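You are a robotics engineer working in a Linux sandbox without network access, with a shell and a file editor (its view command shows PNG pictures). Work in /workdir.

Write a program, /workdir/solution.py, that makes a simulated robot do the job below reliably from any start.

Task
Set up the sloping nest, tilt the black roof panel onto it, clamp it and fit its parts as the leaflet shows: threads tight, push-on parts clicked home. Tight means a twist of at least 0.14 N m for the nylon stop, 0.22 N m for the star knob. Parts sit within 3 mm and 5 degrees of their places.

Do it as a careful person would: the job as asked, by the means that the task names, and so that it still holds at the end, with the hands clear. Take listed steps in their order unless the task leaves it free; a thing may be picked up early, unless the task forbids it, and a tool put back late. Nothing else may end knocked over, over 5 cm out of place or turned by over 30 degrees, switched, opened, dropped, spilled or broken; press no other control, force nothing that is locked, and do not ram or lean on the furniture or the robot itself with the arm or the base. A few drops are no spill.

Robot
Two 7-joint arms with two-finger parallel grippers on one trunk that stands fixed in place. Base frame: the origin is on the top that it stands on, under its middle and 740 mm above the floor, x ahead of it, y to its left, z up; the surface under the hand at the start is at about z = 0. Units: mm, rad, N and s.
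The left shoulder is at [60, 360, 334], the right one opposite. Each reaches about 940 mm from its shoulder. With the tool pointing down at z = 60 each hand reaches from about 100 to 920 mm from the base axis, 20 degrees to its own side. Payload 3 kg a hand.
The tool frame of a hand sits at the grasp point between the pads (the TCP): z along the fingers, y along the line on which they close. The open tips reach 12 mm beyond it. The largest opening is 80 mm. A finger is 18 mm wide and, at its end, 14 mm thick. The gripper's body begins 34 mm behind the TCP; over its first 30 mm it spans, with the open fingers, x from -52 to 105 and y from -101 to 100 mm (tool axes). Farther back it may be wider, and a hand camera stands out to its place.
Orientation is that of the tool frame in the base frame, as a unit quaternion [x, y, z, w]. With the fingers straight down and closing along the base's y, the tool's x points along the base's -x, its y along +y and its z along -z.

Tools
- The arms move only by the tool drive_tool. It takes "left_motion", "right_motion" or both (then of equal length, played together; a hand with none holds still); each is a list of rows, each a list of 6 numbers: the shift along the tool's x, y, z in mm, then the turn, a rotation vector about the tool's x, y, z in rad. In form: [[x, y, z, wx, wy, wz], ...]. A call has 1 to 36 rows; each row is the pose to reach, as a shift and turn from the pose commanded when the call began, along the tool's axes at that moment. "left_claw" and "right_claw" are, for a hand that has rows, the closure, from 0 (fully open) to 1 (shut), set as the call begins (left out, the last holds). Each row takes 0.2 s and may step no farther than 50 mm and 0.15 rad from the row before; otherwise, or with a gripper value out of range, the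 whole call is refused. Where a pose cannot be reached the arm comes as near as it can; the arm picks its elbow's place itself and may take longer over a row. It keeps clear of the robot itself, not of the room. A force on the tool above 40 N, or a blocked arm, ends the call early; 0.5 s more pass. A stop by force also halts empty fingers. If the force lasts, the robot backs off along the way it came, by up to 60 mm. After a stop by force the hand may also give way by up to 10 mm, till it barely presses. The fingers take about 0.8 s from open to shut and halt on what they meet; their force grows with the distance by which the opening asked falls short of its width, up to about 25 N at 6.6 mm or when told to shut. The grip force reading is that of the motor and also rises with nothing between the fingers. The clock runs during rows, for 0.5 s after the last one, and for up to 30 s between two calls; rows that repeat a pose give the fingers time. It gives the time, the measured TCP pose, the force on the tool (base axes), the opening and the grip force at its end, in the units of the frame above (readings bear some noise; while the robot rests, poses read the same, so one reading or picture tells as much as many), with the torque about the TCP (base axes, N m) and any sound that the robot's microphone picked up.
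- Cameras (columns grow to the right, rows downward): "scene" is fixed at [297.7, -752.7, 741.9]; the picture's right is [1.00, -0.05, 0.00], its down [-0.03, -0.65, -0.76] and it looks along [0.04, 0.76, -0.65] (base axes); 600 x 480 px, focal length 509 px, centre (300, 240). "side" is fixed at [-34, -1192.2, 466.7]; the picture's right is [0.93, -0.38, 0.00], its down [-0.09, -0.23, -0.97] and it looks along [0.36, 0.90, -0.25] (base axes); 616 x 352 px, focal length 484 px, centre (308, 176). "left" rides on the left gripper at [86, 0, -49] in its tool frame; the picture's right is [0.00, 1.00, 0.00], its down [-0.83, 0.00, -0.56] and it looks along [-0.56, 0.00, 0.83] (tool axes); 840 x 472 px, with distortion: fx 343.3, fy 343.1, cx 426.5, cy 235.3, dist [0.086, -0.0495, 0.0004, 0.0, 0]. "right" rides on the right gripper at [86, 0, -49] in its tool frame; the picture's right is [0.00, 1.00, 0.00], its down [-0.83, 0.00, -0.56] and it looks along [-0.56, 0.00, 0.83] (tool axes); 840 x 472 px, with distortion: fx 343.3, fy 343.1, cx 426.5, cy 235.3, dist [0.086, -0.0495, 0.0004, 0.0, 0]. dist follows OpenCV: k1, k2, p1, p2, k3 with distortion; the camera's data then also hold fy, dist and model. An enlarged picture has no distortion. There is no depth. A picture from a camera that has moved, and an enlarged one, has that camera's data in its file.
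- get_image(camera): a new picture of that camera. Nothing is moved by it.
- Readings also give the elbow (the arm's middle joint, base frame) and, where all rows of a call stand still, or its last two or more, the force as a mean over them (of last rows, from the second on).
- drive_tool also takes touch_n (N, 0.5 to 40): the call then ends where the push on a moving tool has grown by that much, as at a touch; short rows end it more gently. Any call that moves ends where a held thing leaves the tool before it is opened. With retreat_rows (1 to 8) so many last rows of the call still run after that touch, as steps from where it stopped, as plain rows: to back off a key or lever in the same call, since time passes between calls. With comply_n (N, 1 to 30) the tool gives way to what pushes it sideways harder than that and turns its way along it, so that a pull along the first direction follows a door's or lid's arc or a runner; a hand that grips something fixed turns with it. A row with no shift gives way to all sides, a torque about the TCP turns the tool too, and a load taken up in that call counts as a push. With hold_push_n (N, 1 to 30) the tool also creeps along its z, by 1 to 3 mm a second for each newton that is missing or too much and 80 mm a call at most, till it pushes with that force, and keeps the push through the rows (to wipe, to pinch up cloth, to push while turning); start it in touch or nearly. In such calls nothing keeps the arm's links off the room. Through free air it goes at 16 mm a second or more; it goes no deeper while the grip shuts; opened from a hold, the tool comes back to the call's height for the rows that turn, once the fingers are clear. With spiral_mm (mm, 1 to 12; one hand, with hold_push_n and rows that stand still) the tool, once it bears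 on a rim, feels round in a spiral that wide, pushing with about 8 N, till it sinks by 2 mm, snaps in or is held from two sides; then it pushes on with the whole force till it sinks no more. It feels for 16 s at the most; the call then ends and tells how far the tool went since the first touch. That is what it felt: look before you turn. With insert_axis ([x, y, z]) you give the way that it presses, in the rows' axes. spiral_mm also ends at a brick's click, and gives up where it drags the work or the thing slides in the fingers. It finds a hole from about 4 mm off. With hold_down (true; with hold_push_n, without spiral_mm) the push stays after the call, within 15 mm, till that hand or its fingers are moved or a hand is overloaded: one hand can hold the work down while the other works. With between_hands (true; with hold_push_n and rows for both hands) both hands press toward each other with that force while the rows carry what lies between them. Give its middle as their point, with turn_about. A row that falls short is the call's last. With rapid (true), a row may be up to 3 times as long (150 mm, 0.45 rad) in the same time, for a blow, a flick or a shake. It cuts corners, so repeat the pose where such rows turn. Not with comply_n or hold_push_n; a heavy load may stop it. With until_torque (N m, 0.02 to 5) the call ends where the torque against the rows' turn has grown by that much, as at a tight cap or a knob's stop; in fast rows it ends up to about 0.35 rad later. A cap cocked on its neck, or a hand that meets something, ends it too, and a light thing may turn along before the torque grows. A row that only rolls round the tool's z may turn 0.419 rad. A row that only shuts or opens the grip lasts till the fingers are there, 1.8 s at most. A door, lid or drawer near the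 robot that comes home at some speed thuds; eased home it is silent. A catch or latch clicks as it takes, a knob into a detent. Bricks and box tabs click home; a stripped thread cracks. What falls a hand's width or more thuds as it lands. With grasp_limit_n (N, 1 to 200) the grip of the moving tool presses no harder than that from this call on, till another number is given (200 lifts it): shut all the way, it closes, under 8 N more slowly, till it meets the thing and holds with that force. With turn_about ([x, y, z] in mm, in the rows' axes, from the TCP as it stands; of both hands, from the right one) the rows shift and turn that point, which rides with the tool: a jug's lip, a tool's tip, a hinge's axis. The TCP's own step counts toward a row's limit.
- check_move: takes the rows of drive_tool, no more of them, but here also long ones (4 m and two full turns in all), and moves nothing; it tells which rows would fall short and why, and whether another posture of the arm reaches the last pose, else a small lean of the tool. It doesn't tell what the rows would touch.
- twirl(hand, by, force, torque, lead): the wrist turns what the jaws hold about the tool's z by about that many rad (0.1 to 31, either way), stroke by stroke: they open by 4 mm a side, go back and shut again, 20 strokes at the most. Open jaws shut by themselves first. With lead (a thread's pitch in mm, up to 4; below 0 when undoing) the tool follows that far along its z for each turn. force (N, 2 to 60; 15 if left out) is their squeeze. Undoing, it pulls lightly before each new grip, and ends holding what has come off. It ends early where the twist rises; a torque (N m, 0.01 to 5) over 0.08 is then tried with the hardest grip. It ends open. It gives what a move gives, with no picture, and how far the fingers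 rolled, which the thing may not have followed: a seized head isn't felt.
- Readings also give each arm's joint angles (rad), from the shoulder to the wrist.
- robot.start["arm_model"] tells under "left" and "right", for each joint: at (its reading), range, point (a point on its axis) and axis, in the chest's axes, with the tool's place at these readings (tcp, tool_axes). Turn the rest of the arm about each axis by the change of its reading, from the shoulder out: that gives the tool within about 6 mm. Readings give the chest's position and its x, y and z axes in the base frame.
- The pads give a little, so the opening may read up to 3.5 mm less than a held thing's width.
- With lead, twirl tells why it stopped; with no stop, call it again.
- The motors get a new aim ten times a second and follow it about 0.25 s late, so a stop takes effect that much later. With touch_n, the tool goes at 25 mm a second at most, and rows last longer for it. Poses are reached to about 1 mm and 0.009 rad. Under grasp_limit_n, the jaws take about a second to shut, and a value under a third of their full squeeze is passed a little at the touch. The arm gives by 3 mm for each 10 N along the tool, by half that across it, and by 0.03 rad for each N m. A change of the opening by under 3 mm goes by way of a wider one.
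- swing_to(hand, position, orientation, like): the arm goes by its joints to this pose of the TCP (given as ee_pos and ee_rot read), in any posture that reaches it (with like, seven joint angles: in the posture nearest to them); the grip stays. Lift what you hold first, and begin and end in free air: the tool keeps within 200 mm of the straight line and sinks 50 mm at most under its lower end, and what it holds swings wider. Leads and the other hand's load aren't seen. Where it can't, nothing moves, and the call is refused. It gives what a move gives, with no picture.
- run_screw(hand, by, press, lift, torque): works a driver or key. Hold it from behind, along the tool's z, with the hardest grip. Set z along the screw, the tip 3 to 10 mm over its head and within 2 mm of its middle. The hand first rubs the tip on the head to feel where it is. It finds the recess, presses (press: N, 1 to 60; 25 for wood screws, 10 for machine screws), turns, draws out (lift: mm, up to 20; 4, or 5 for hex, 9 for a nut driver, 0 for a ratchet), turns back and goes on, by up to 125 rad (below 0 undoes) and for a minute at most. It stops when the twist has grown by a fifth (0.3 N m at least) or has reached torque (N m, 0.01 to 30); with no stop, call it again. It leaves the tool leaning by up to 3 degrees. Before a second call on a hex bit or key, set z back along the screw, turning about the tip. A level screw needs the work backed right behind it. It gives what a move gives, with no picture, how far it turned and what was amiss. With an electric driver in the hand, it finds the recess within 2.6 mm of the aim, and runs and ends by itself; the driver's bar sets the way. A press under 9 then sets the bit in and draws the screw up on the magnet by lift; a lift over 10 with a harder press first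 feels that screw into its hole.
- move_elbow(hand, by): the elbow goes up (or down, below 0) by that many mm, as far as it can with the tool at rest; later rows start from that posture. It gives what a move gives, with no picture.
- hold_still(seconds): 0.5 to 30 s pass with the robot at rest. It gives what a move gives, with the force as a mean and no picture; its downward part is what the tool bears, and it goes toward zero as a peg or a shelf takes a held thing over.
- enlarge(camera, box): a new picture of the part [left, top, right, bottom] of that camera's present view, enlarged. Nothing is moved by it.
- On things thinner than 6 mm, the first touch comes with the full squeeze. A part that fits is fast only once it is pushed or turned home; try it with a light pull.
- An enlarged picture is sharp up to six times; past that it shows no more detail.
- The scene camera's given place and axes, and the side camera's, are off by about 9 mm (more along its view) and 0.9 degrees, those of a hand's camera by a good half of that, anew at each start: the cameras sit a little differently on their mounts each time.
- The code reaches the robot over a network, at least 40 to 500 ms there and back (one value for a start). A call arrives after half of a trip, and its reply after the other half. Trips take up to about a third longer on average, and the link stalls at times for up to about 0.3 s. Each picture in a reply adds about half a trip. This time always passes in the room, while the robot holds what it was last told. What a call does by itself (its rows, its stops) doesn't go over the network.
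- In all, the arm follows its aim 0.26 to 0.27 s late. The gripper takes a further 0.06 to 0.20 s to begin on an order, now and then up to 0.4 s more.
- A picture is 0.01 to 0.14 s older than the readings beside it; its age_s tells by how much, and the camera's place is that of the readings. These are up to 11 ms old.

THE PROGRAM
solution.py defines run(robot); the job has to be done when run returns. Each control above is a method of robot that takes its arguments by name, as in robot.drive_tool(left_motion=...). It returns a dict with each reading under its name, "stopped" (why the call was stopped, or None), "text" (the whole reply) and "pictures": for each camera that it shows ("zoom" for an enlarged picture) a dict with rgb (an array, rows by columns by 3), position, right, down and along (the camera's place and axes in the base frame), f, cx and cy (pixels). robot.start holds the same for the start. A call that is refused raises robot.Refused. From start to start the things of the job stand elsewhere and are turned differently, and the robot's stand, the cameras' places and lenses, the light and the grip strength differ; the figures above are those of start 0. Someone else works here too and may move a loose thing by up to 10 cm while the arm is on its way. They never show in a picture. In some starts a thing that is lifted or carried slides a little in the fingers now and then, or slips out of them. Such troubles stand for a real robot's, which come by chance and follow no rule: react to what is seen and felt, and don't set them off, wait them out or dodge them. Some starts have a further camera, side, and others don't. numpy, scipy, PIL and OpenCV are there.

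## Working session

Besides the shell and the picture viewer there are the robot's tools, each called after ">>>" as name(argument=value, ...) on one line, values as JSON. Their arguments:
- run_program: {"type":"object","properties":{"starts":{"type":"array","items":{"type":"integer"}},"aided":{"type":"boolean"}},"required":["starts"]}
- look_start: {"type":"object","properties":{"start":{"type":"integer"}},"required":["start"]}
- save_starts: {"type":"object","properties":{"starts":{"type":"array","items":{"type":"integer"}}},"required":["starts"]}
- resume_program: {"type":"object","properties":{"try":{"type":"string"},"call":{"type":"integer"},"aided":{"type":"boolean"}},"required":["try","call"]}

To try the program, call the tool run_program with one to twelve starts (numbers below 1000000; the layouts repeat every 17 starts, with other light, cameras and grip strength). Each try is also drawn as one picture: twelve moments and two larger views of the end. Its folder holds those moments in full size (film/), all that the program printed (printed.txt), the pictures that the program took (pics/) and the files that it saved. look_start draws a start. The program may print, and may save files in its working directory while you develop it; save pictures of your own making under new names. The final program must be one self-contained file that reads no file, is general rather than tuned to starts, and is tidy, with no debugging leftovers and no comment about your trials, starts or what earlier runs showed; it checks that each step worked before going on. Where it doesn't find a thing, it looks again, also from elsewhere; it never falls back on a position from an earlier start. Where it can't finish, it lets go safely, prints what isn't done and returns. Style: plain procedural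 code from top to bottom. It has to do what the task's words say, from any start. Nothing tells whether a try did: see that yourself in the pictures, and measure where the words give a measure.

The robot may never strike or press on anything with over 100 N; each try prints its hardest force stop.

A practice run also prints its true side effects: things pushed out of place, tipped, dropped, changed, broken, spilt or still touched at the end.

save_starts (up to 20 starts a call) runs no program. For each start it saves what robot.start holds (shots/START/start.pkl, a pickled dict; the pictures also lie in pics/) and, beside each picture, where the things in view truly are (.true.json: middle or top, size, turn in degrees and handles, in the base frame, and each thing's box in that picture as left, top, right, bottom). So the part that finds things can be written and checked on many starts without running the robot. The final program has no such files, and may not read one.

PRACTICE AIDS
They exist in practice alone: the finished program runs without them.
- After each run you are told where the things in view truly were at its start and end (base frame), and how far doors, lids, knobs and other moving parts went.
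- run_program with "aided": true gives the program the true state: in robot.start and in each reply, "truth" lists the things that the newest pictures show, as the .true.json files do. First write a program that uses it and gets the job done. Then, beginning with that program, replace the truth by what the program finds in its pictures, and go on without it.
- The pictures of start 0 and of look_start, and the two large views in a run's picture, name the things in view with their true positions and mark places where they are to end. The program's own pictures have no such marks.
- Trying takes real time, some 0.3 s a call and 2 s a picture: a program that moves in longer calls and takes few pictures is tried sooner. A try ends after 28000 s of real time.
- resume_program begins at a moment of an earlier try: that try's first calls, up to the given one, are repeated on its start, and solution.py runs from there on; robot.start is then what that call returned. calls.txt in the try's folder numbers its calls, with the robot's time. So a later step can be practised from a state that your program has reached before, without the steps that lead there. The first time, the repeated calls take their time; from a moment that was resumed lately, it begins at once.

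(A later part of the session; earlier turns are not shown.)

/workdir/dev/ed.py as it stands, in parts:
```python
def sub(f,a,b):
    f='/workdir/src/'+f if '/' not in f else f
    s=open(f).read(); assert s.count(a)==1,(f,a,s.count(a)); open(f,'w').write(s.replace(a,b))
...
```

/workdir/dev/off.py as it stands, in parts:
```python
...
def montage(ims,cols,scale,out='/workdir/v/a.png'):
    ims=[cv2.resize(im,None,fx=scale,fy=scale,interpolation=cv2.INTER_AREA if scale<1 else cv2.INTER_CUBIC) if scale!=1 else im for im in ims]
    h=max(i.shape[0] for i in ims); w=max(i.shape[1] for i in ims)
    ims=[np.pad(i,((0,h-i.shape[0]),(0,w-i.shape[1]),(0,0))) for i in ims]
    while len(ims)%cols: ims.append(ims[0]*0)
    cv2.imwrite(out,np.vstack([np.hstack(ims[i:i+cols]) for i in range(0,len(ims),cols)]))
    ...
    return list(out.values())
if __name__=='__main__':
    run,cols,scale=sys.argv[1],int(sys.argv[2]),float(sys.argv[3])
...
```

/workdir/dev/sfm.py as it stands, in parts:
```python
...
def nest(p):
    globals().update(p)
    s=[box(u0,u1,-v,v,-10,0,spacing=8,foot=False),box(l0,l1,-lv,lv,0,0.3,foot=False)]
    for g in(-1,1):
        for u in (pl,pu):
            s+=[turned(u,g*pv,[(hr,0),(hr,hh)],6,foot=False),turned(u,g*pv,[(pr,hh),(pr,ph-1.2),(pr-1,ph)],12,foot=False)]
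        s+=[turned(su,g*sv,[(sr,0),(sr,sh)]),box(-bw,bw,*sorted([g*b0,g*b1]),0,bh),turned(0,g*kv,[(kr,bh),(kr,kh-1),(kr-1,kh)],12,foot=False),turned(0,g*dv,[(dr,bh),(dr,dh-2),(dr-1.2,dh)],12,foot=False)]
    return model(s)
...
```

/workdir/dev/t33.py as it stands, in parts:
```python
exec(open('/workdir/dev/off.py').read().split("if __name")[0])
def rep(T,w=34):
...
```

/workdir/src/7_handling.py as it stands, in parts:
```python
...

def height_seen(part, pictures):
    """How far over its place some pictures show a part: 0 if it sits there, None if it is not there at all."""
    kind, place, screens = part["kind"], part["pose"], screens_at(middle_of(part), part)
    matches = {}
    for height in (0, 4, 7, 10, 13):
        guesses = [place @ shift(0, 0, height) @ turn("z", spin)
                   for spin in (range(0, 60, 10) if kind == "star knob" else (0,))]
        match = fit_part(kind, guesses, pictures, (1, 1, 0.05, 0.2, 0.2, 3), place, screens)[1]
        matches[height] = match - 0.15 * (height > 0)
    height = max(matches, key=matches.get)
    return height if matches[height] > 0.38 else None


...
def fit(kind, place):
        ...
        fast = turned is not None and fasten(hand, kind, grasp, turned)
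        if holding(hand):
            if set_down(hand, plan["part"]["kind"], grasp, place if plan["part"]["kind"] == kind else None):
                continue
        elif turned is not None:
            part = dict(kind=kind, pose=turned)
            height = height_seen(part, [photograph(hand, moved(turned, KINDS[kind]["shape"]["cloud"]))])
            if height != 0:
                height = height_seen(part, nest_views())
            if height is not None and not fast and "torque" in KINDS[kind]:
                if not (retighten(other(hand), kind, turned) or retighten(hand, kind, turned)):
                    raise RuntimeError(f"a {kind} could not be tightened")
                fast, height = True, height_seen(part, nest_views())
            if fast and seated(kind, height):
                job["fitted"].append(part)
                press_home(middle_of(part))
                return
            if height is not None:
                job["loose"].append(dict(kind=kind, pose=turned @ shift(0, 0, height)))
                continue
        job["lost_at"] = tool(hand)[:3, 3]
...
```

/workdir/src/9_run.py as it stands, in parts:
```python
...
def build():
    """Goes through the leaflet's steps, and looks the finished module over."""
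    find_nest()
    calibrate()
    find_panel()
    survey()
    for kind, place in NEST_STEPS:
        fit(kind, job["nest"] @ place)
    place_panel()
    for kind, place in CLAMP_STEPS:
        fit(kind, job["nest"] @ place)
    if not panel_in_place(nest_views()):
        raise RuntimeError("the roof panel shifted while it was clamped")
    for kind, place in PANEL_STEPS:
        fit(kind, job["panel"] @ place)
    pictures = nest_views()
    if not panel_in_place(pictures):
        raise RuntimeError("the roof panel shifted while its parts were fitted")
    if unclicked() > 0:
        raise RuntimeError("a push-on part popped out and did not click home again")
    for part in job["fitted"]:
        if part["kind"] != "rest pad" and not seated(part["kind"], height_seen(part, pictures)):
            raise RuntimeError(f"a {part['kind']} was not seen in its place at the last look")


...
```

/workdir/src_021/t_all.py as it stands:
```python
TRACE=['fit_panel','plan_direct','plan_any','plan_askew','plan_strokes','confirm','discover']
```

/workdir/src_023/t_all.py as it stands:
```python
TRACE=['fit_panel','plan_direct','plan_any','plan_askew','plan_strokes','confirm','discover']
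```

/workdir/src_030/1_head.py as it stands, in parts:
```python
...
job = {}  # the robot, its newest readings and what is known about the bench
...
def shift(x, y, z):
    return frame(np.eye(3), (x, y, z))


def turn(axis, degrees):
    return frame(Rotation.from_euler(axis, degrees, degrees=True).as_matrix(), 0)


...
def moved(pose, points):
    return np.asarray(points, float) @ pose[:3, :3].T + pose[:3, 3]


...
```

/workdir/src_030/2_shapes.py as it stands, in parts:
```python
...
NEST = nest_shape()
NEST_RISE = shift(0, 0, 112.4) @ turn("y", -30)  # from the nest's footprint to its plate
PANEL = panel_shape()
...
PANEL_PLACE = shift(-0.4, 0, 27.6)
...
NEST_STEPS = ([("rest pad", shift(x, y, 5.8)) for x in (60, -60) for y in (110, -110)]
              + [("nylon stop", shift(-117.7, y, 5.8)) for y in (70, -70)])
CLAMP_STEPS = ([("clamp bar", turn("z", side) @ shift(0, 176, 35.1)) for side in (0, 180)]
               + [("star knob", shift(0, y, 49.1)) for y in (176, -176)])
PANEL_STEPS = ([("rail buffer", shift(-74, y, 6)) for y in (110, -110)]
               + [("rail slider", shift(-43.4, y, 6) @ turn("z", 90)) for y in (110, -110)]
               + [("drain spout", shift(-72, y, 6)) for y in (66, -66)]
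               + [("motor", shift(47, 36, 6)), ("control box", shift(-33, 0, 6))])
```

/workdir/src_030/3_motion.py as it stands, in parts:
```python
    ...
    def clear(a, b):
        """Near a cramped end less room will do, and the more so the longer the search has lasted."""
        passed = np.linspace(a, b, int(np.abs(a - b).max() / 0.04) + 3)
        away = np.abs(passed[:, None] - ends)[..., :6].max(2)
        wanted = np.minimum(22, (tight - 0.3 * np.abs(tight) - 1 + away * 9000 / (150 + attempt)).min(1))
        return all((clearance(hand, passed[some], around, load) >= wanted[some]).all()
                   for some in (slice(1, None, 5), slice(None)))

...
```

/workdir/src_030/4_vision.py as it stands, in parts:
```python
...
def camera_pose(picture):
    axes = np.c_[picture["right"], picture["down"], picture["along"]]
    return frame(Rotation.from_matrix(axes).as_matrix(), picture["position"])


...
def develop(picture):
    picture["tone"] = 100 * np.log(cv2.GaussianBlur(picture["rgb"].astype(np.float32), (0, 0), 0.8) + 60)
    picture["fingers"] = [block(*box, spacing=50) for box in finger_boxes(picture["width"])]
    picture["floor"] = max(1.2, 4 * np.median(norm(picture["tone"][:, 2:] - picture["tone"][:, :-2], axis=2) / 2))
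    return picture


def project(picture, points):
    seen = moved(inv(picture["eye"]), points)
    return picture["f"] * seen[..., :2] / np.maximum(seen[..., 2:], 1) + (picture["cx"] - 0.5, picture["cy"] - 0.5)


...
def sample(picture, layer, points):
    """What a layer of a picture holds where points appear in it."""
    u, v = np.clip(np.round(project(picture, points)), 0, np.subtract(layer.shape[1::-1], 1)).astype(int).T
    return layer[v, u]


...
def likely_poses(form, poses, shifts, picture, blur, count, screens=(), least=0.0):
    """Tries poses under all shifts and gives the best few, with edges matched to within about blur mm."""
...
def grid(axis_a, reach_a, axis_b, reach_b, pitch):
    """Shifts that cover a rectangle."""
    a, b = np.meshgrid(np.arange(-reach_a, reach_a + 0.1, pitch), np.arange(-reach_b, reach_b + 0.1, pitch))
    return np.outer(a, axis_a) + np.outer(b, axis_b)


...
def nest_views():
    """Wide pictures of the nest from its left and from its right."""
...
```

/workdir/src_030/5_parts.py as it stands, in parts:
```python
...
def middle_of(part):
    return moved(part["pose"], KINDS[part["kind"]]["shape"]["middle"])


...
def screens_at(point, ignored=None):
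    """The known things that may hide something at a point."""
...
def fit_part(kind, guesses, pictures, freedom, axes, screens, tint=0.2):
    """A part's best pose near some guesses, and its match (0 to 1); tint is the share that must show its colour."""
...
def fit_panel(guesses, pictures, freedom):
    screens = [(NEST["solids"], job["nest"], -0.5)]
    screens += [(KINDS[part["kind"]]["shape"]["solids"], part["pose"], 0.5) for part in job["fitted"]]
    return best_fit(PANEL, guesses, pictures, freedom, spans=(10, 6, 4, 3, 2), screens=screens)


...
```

View /workdir/runs/030_start341/film.png

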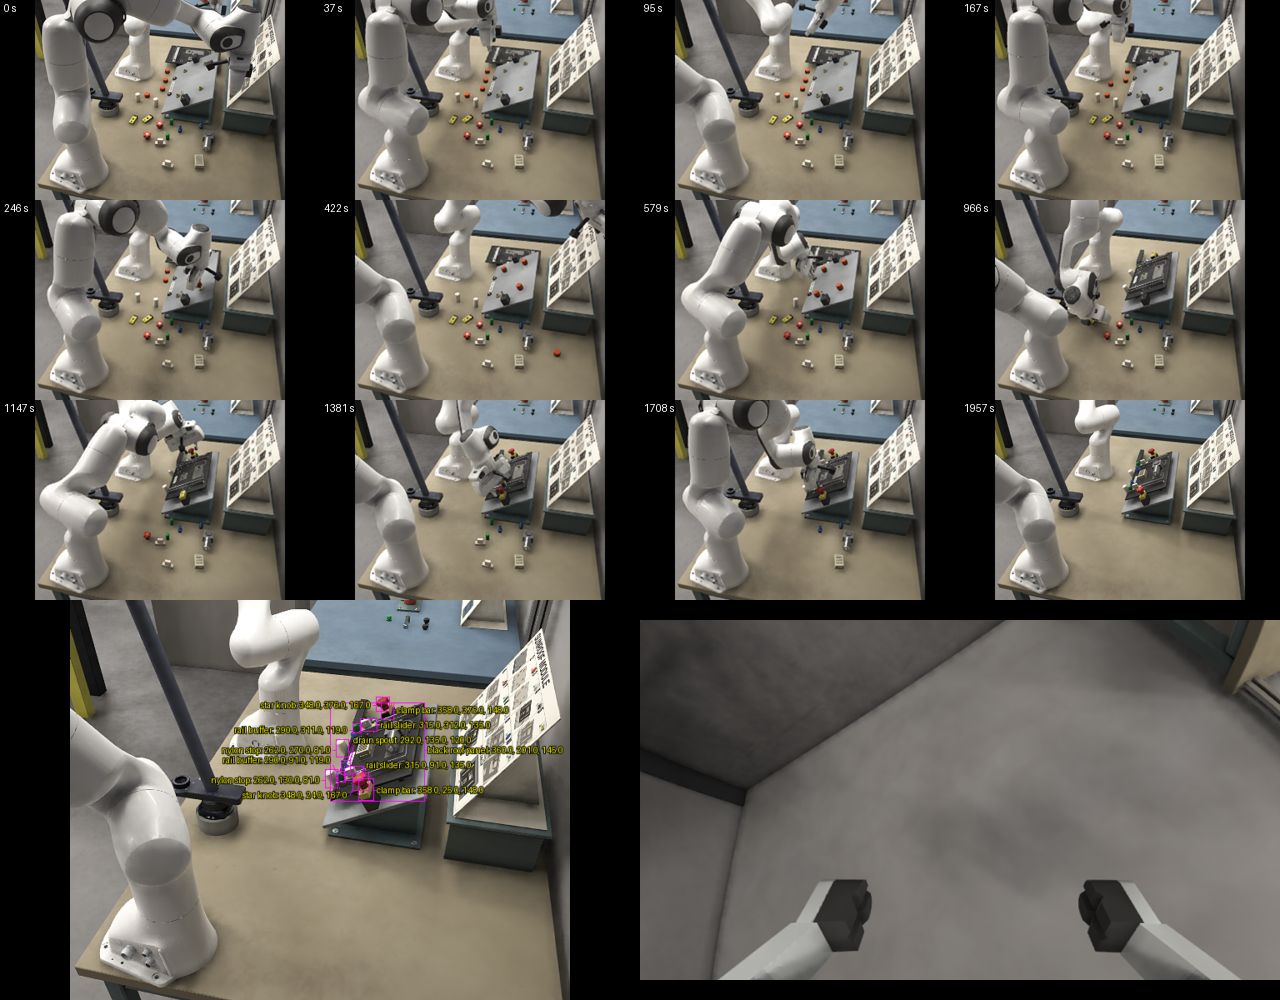

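```bash
cd /workdir && cat > dev/fin.py <<'E'
"""NNN: re-measure the last two pictures of final-build runs"""
exec(open('/workdir/dev/off.py').read().split("if __name")[0])
def load(f):
    j=json.load(open(f)); j['rgb']=cv2.imread(f[:-4]+'png')[:,:,::-1].copy(); j['eye']=camera_pose(j)
    j.update(hand=f,tool=shift(0,0,3000),width=80); return develop(j)
FOOT={**dict.fromkeys((0,2,5,11,16),(430,50)),**dict.fromkeys((12,13,15),(430,100)),**dict.fromkeys((3,6,8),(430,150)),**dict.fromkeys((4,9,10),(380,100)),**dict.fromkeys((1,7,14),(380,200))}
def setup(d):
    s=int(d.split('start')[1]); nest=shift(*FOOT[s%17],0)@NEST_RISE
    job.clear(); job.update(nest=nest,panel=nest@PANEL_PLACE,loose=[],grey={},bearers=shift(0,2000,0))
    job['fitted']=[dict(kind=k,pose=nest@p) for k,p in NEST_STEPS+CLAMP_STEPS]+[dict(kind=k,pose=job['panel']@p) for k,p in PANEL_STEPS]
    ps=[load(f) for f in sorted(glob.glob(d+'/pics/*_zoom.json'),key=lambda f:int(os.path.basename(f).split('_')[0]))[-2:]]
    for p in ps:
        P=job['panel']; g=likely_poses(PANEL,[shift(0,0,z)@P for z in range(-18,19,6)],grid((1,0,0),21,(0,1,0),21,2),p,2,3)
        pose,sup=fit_panel(g,[p],(20,20,20,3,3,3)); p['eye']=P@inv(pose)@p['eye']; p['sup']=sup
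        job['grey'][p['hand']]=np.median(sample(p,p['rgb'],moved(nest,[(x,y,0) for x in (-110,-90,-70,70,90,110) for y in (-195,-190,190,195)])),0)
    return ps
def matches(part,ps):
    kind,place,screens=part['kind'],part['pose'],screens_at(middle_of(part),part)
    return np.array([fit_part(kind,[place@shift(0,0,h)@turn('z',s) for s in (range(0,60,10) if kind=='star knob' else (0,))],ps,(1,1,0.05,0.2,0.2,3),place,screens)[1] for h in (0,4,7,10,13)])
if __name__=='__main__':
  ims=[]
  for d in sorted(glob.glob('/workdir/runs/%s*'%sys.argv[1])):
    ps=setup(d); out=[]
    for part in job['fitted'][4:]:
        m=matches(part,ps)
        if part['kind'] in sys.argv[2:] or m[0]<0.55 or m[1:].max()>m[0]+0.05: out.append('%s %s'%(part['kind'],m))
    print(d[-12:],[round(p['sup'],2) for p in ps],*out)
    px=project(ps[0],moved(job['nest'],NEST['cloud'])); a,b=np.maximum(px.min(0),0).astype(int),px.max(0).astype(int)
    im=cv2.resize(ps[0]['rgb'][a[1]:b[1],a[0]:b[0],::-1],(600,380))[::-1,::-1].copy(); cv2.putText(im,d[-3:],(5,20),0,0.7,(0,255,255),2); ims.append(im)
  montage(ims,3,0.8)
E
python dev/fin.py 030 "rail slider"
```

```text
030_start340 [np.float64(0.91), np.float64(0.94)] rail slider [0.66 0.52 0.39 0.32 0.25] rail slider [0.56 0.54 0.36 0.28 0.34]
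030_start341 [np.float64(0.89), np.float64(0.87)] rail slider [0.72 0.54 0.46 0.37 0.4 ] rail slider [0.56 0.4  0.38 0.33 0.36]
030_start342 [np.float64(0.89), np.float64(0.9)] rail slider [0.61 0.43 0.38 0.38 0.36] rail slider [0.6  0.49 0.42 0.31 0.32]
030_start343 [np.float64(0.9), np.float64(0.93)] rail slider [0.68 0.49 0.44 0.34 0.23] rail slider [0.61 0.42 0.36 0.29 0.38]
030_start344 [np.float64(0.92), np.float64(0.94)] rail slider [0.58 0.42 0.32 0.31 0.4 ] rail slider [0.67 0.48 0.42 0.28 0.36]
030_start345 [np.float64(0.9), np.float64(0.9)] rail slider [0.63 0.46 0.39 0.3  0.37] rail slider [0.66 0.51 0.48 0.34 0.32]
030_start346 [np.float64(0.87), np.float64(0.89)] rail slider [0.66 0.5  0.39 0.37 0.38] rail slider [0.59 0.42 0.37 0.34 0.35]
030_start347 [np.float64(0.88), np.float64(0.93)] rail slider [0.69 0.46 0.4  0.31 0.36] rail slider [0.68 0.55 0.29 0.32 0.37]
030_start348 [np.float64(0.81), np.float64(0.91)] rail slider [0.65 0.46 0.46 0.31 0.4 ] rail slider [0.66 0.46 0.44 0.41 0.38]
030_start349 [np.float64(0.91), np.float64(0.91)] rail slider [0.63 0.45 0.35 0.29 0.39] rail slider [0.66 0.46 0.41 0.32 0.37]
030_start350 [np.float64(0.91), np.float64(0.94)] rail slider [0.64 0.47 0.4  0.31 0.25] rail slider [0.57 0.38 0.37 0.32 0.37]
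030_start351 [np.float64(0.89), np.float64(0.92)] rail slider [0.65 0.49 0.36 0.33 0.41] rail slider [0.71 0.49 0.41 0.22 0.29]
```

View /workdir/v/a.png

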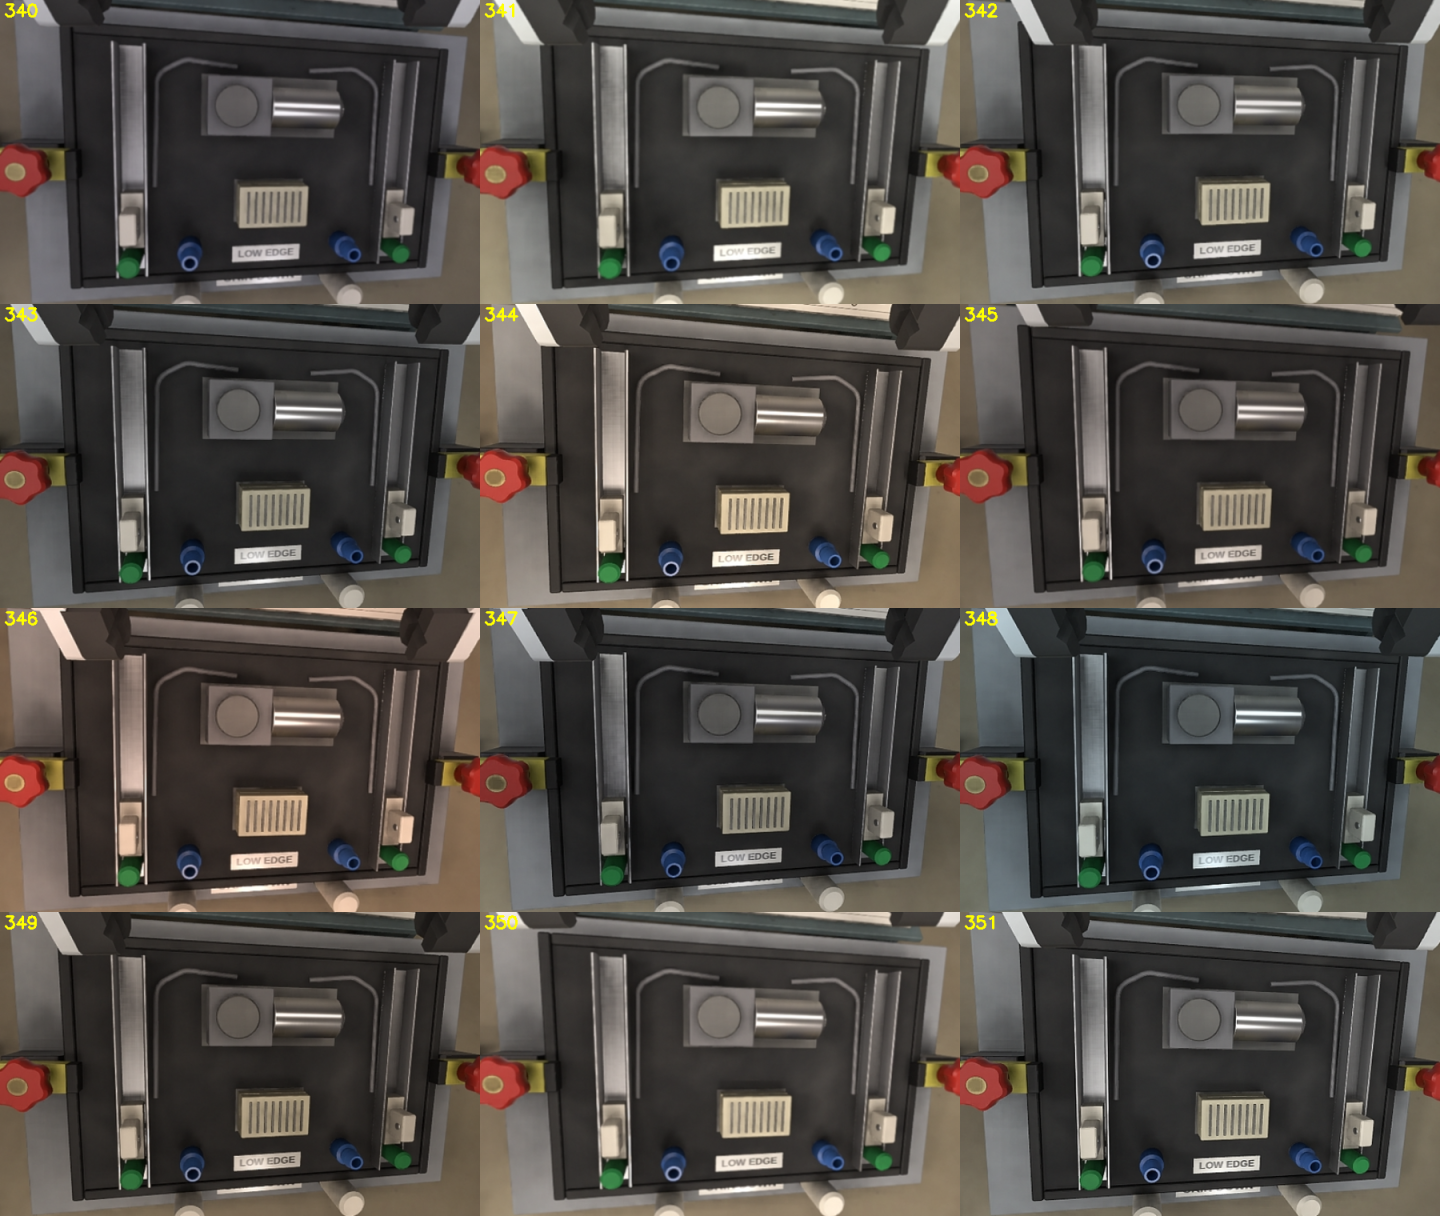

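```bash
cd /workdir && cat > dev/t34.py <<'E'
exec(open('/workdir/dev/fin.py').read().split("if __name__==")[0])
def aligned(picture):
    pose, support = fit_panel([job["panel"]], [picture], (5,5,5,2,2,2))
    return dict(picture, eye=job["panel"] @ inv(pose) @ picture["eye"]) if support > 0.6 else picture
for d in sorted(glob.glob('/workdir/runs/02[67]_*')):
    ns=re.findall(r'PIC (\d+) build/nest_views',open(d+'/log.txt').read())
    if len(ns)<4: continue
    ps=[pic(d,int(n),True) for n in ns[-2:]]
    al=[aligned(p) for p in ps]
    out=[]
    for part in job['fitted'][4:]:
        a,b=matches(part,ps),matches(part,al)
        if min(a[0],b[0])<0.55 or a[1:].max()>a[0]+0.03 or b[1:].max()>b[0]+0.03: out.append('%s %.2f/%.2f -> %.2f/%.2f;'%(part['kind'],a[0],a[1:].max(),b[0],b[1:].max()))
    print(d[-12:],*out)
E
python dev/t34.py
```

```text
026_start301
026_start302 rail slider 0.47/0.50 -> 0.61/0.45;
026_start303 rail slider 0.43/0.37 -> 0.66/0.55;
026_start304
026_start307
026_start309
026_start310
026_start312
026_start313
026_start315
026_start316
027_start300
027_start306
027_start311
027_start314 rail slider 0.45/0.50 -> 0.72/0.52; control box 0.42/0.57 -> 0.77/0.52;
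027_start322
027_start324
027_start327
027_start330
027_start332
027_start333
```

```bash
cd /workdir && python - <<'E'
exec(open('dev/ed.py').read())
sub('7_handling.py','''def height_seen(part, pictures):''','''def aligned(pictures):
    """Wide pictures with their cameras' poses trimmed, so that a laid panel appears just where it is known to lie."""
    for picture in pictures if job["laid"] else []:
        pose, support = fit_panel([job["panel"]], [picture], (5, 5, 5, 2, 2, 2))
        if support > 0.6:
            picture["eye"] = job["panel"] @ inv(pose) @ picture["eye"]
    return pictures


def height_seen(part, pictures):''')
sub('7_handling.py','                height = height_seen(part, nest_views())','                height = height_seen(part, aligned(nest_views()))')
sub('7_handling.py','True, height_seen(part, nest_views())','True, height_seen(part, aligned(nest_views()))')
sub('9_run.py','''    for part in job["fitted"]:
        if part["kind"] != "rest pad"''','''    pictures = aligned(pictures)
    for part in job["fitted"]:
        if part["kind"] != "rest pad"''')
E
for s in 349 348; do awk '{printf "%s", substr($4,1,1)} END{print ""}' runs/030_start$s/calls.txt | fold -w 200; echo; done; ls runs/030_start349
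```

```text
ddddssdesssdesdesdesdesdessdessssdesdesdesdesdesdessdesdesdessssdesdesdesdssceddddsscedddddddesdsceddddssceddddddedscedddddssceddddddesdsceddddessssddddsssdsssceddddsceddddddesssdssssceddddssceddddddt
dtdtddedsscedddsssdesdesssdsssceddddesssdddddssceddddsscedddddddttdtddedssseddddddddddeddddddsdesdessdssssceddddsssssceddddddessdsssceddddsscedddddddddessdsssceddddsscedddddddttdtdttddessdssscedddddss
ceddddttddtttddesdesdessdssceddddssssceddddddddesdsssceddddsssssceddddddddesdsssceddddsssssceddddddesssdsssceddddsssceddddddessdsscedddddssssceddddddesdsssssceddddesdddddscedddddssssceddddddedsssscedd
ddssscedddddddedssceddddddsssceddddddesdesdesss

ddddssdesssdesdesdesdesdesdessssdesdesdesdesdesdesdesdesdessssdesdesdesdssceddddddddssceddddddddesdscedddddsscedddddddesdssceddddsscedddddddesdscedddddssscedddddddesdsscedddddscedddddddtdtddtddesdsced
ddddsceddddddddttddtddesssdssedddddddddedddddddddsdesdessdsscedddddddssssceddddddesssdssceddddddscedddddddddessdssscedddddssscedddddttdtdttddessdsscedddddsceddddtddtdtdttddesdesdessdsscedddddssssceddd
ddddesdssceddddddssssceddddddedssceddddddddssscedddddddessdsscedddddssscedddddddessdssceddddssssceddddddddedsssscedddddssssceddddddedssscedddddsssceddddddddddedssceddddddsssceddddddesdessssdesss

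calls.txt
film
film.png
pics
printed.txt
solution.py
```

```bash
cd /workdir && ./mk.sh t_all.py && cat src/t_all.py && rm -rf src_031 && cp -r src src_031
```

```text
TRACE=['fit_panel','plan_direct','plan_any','plan_strokes','confirm','discover']
```

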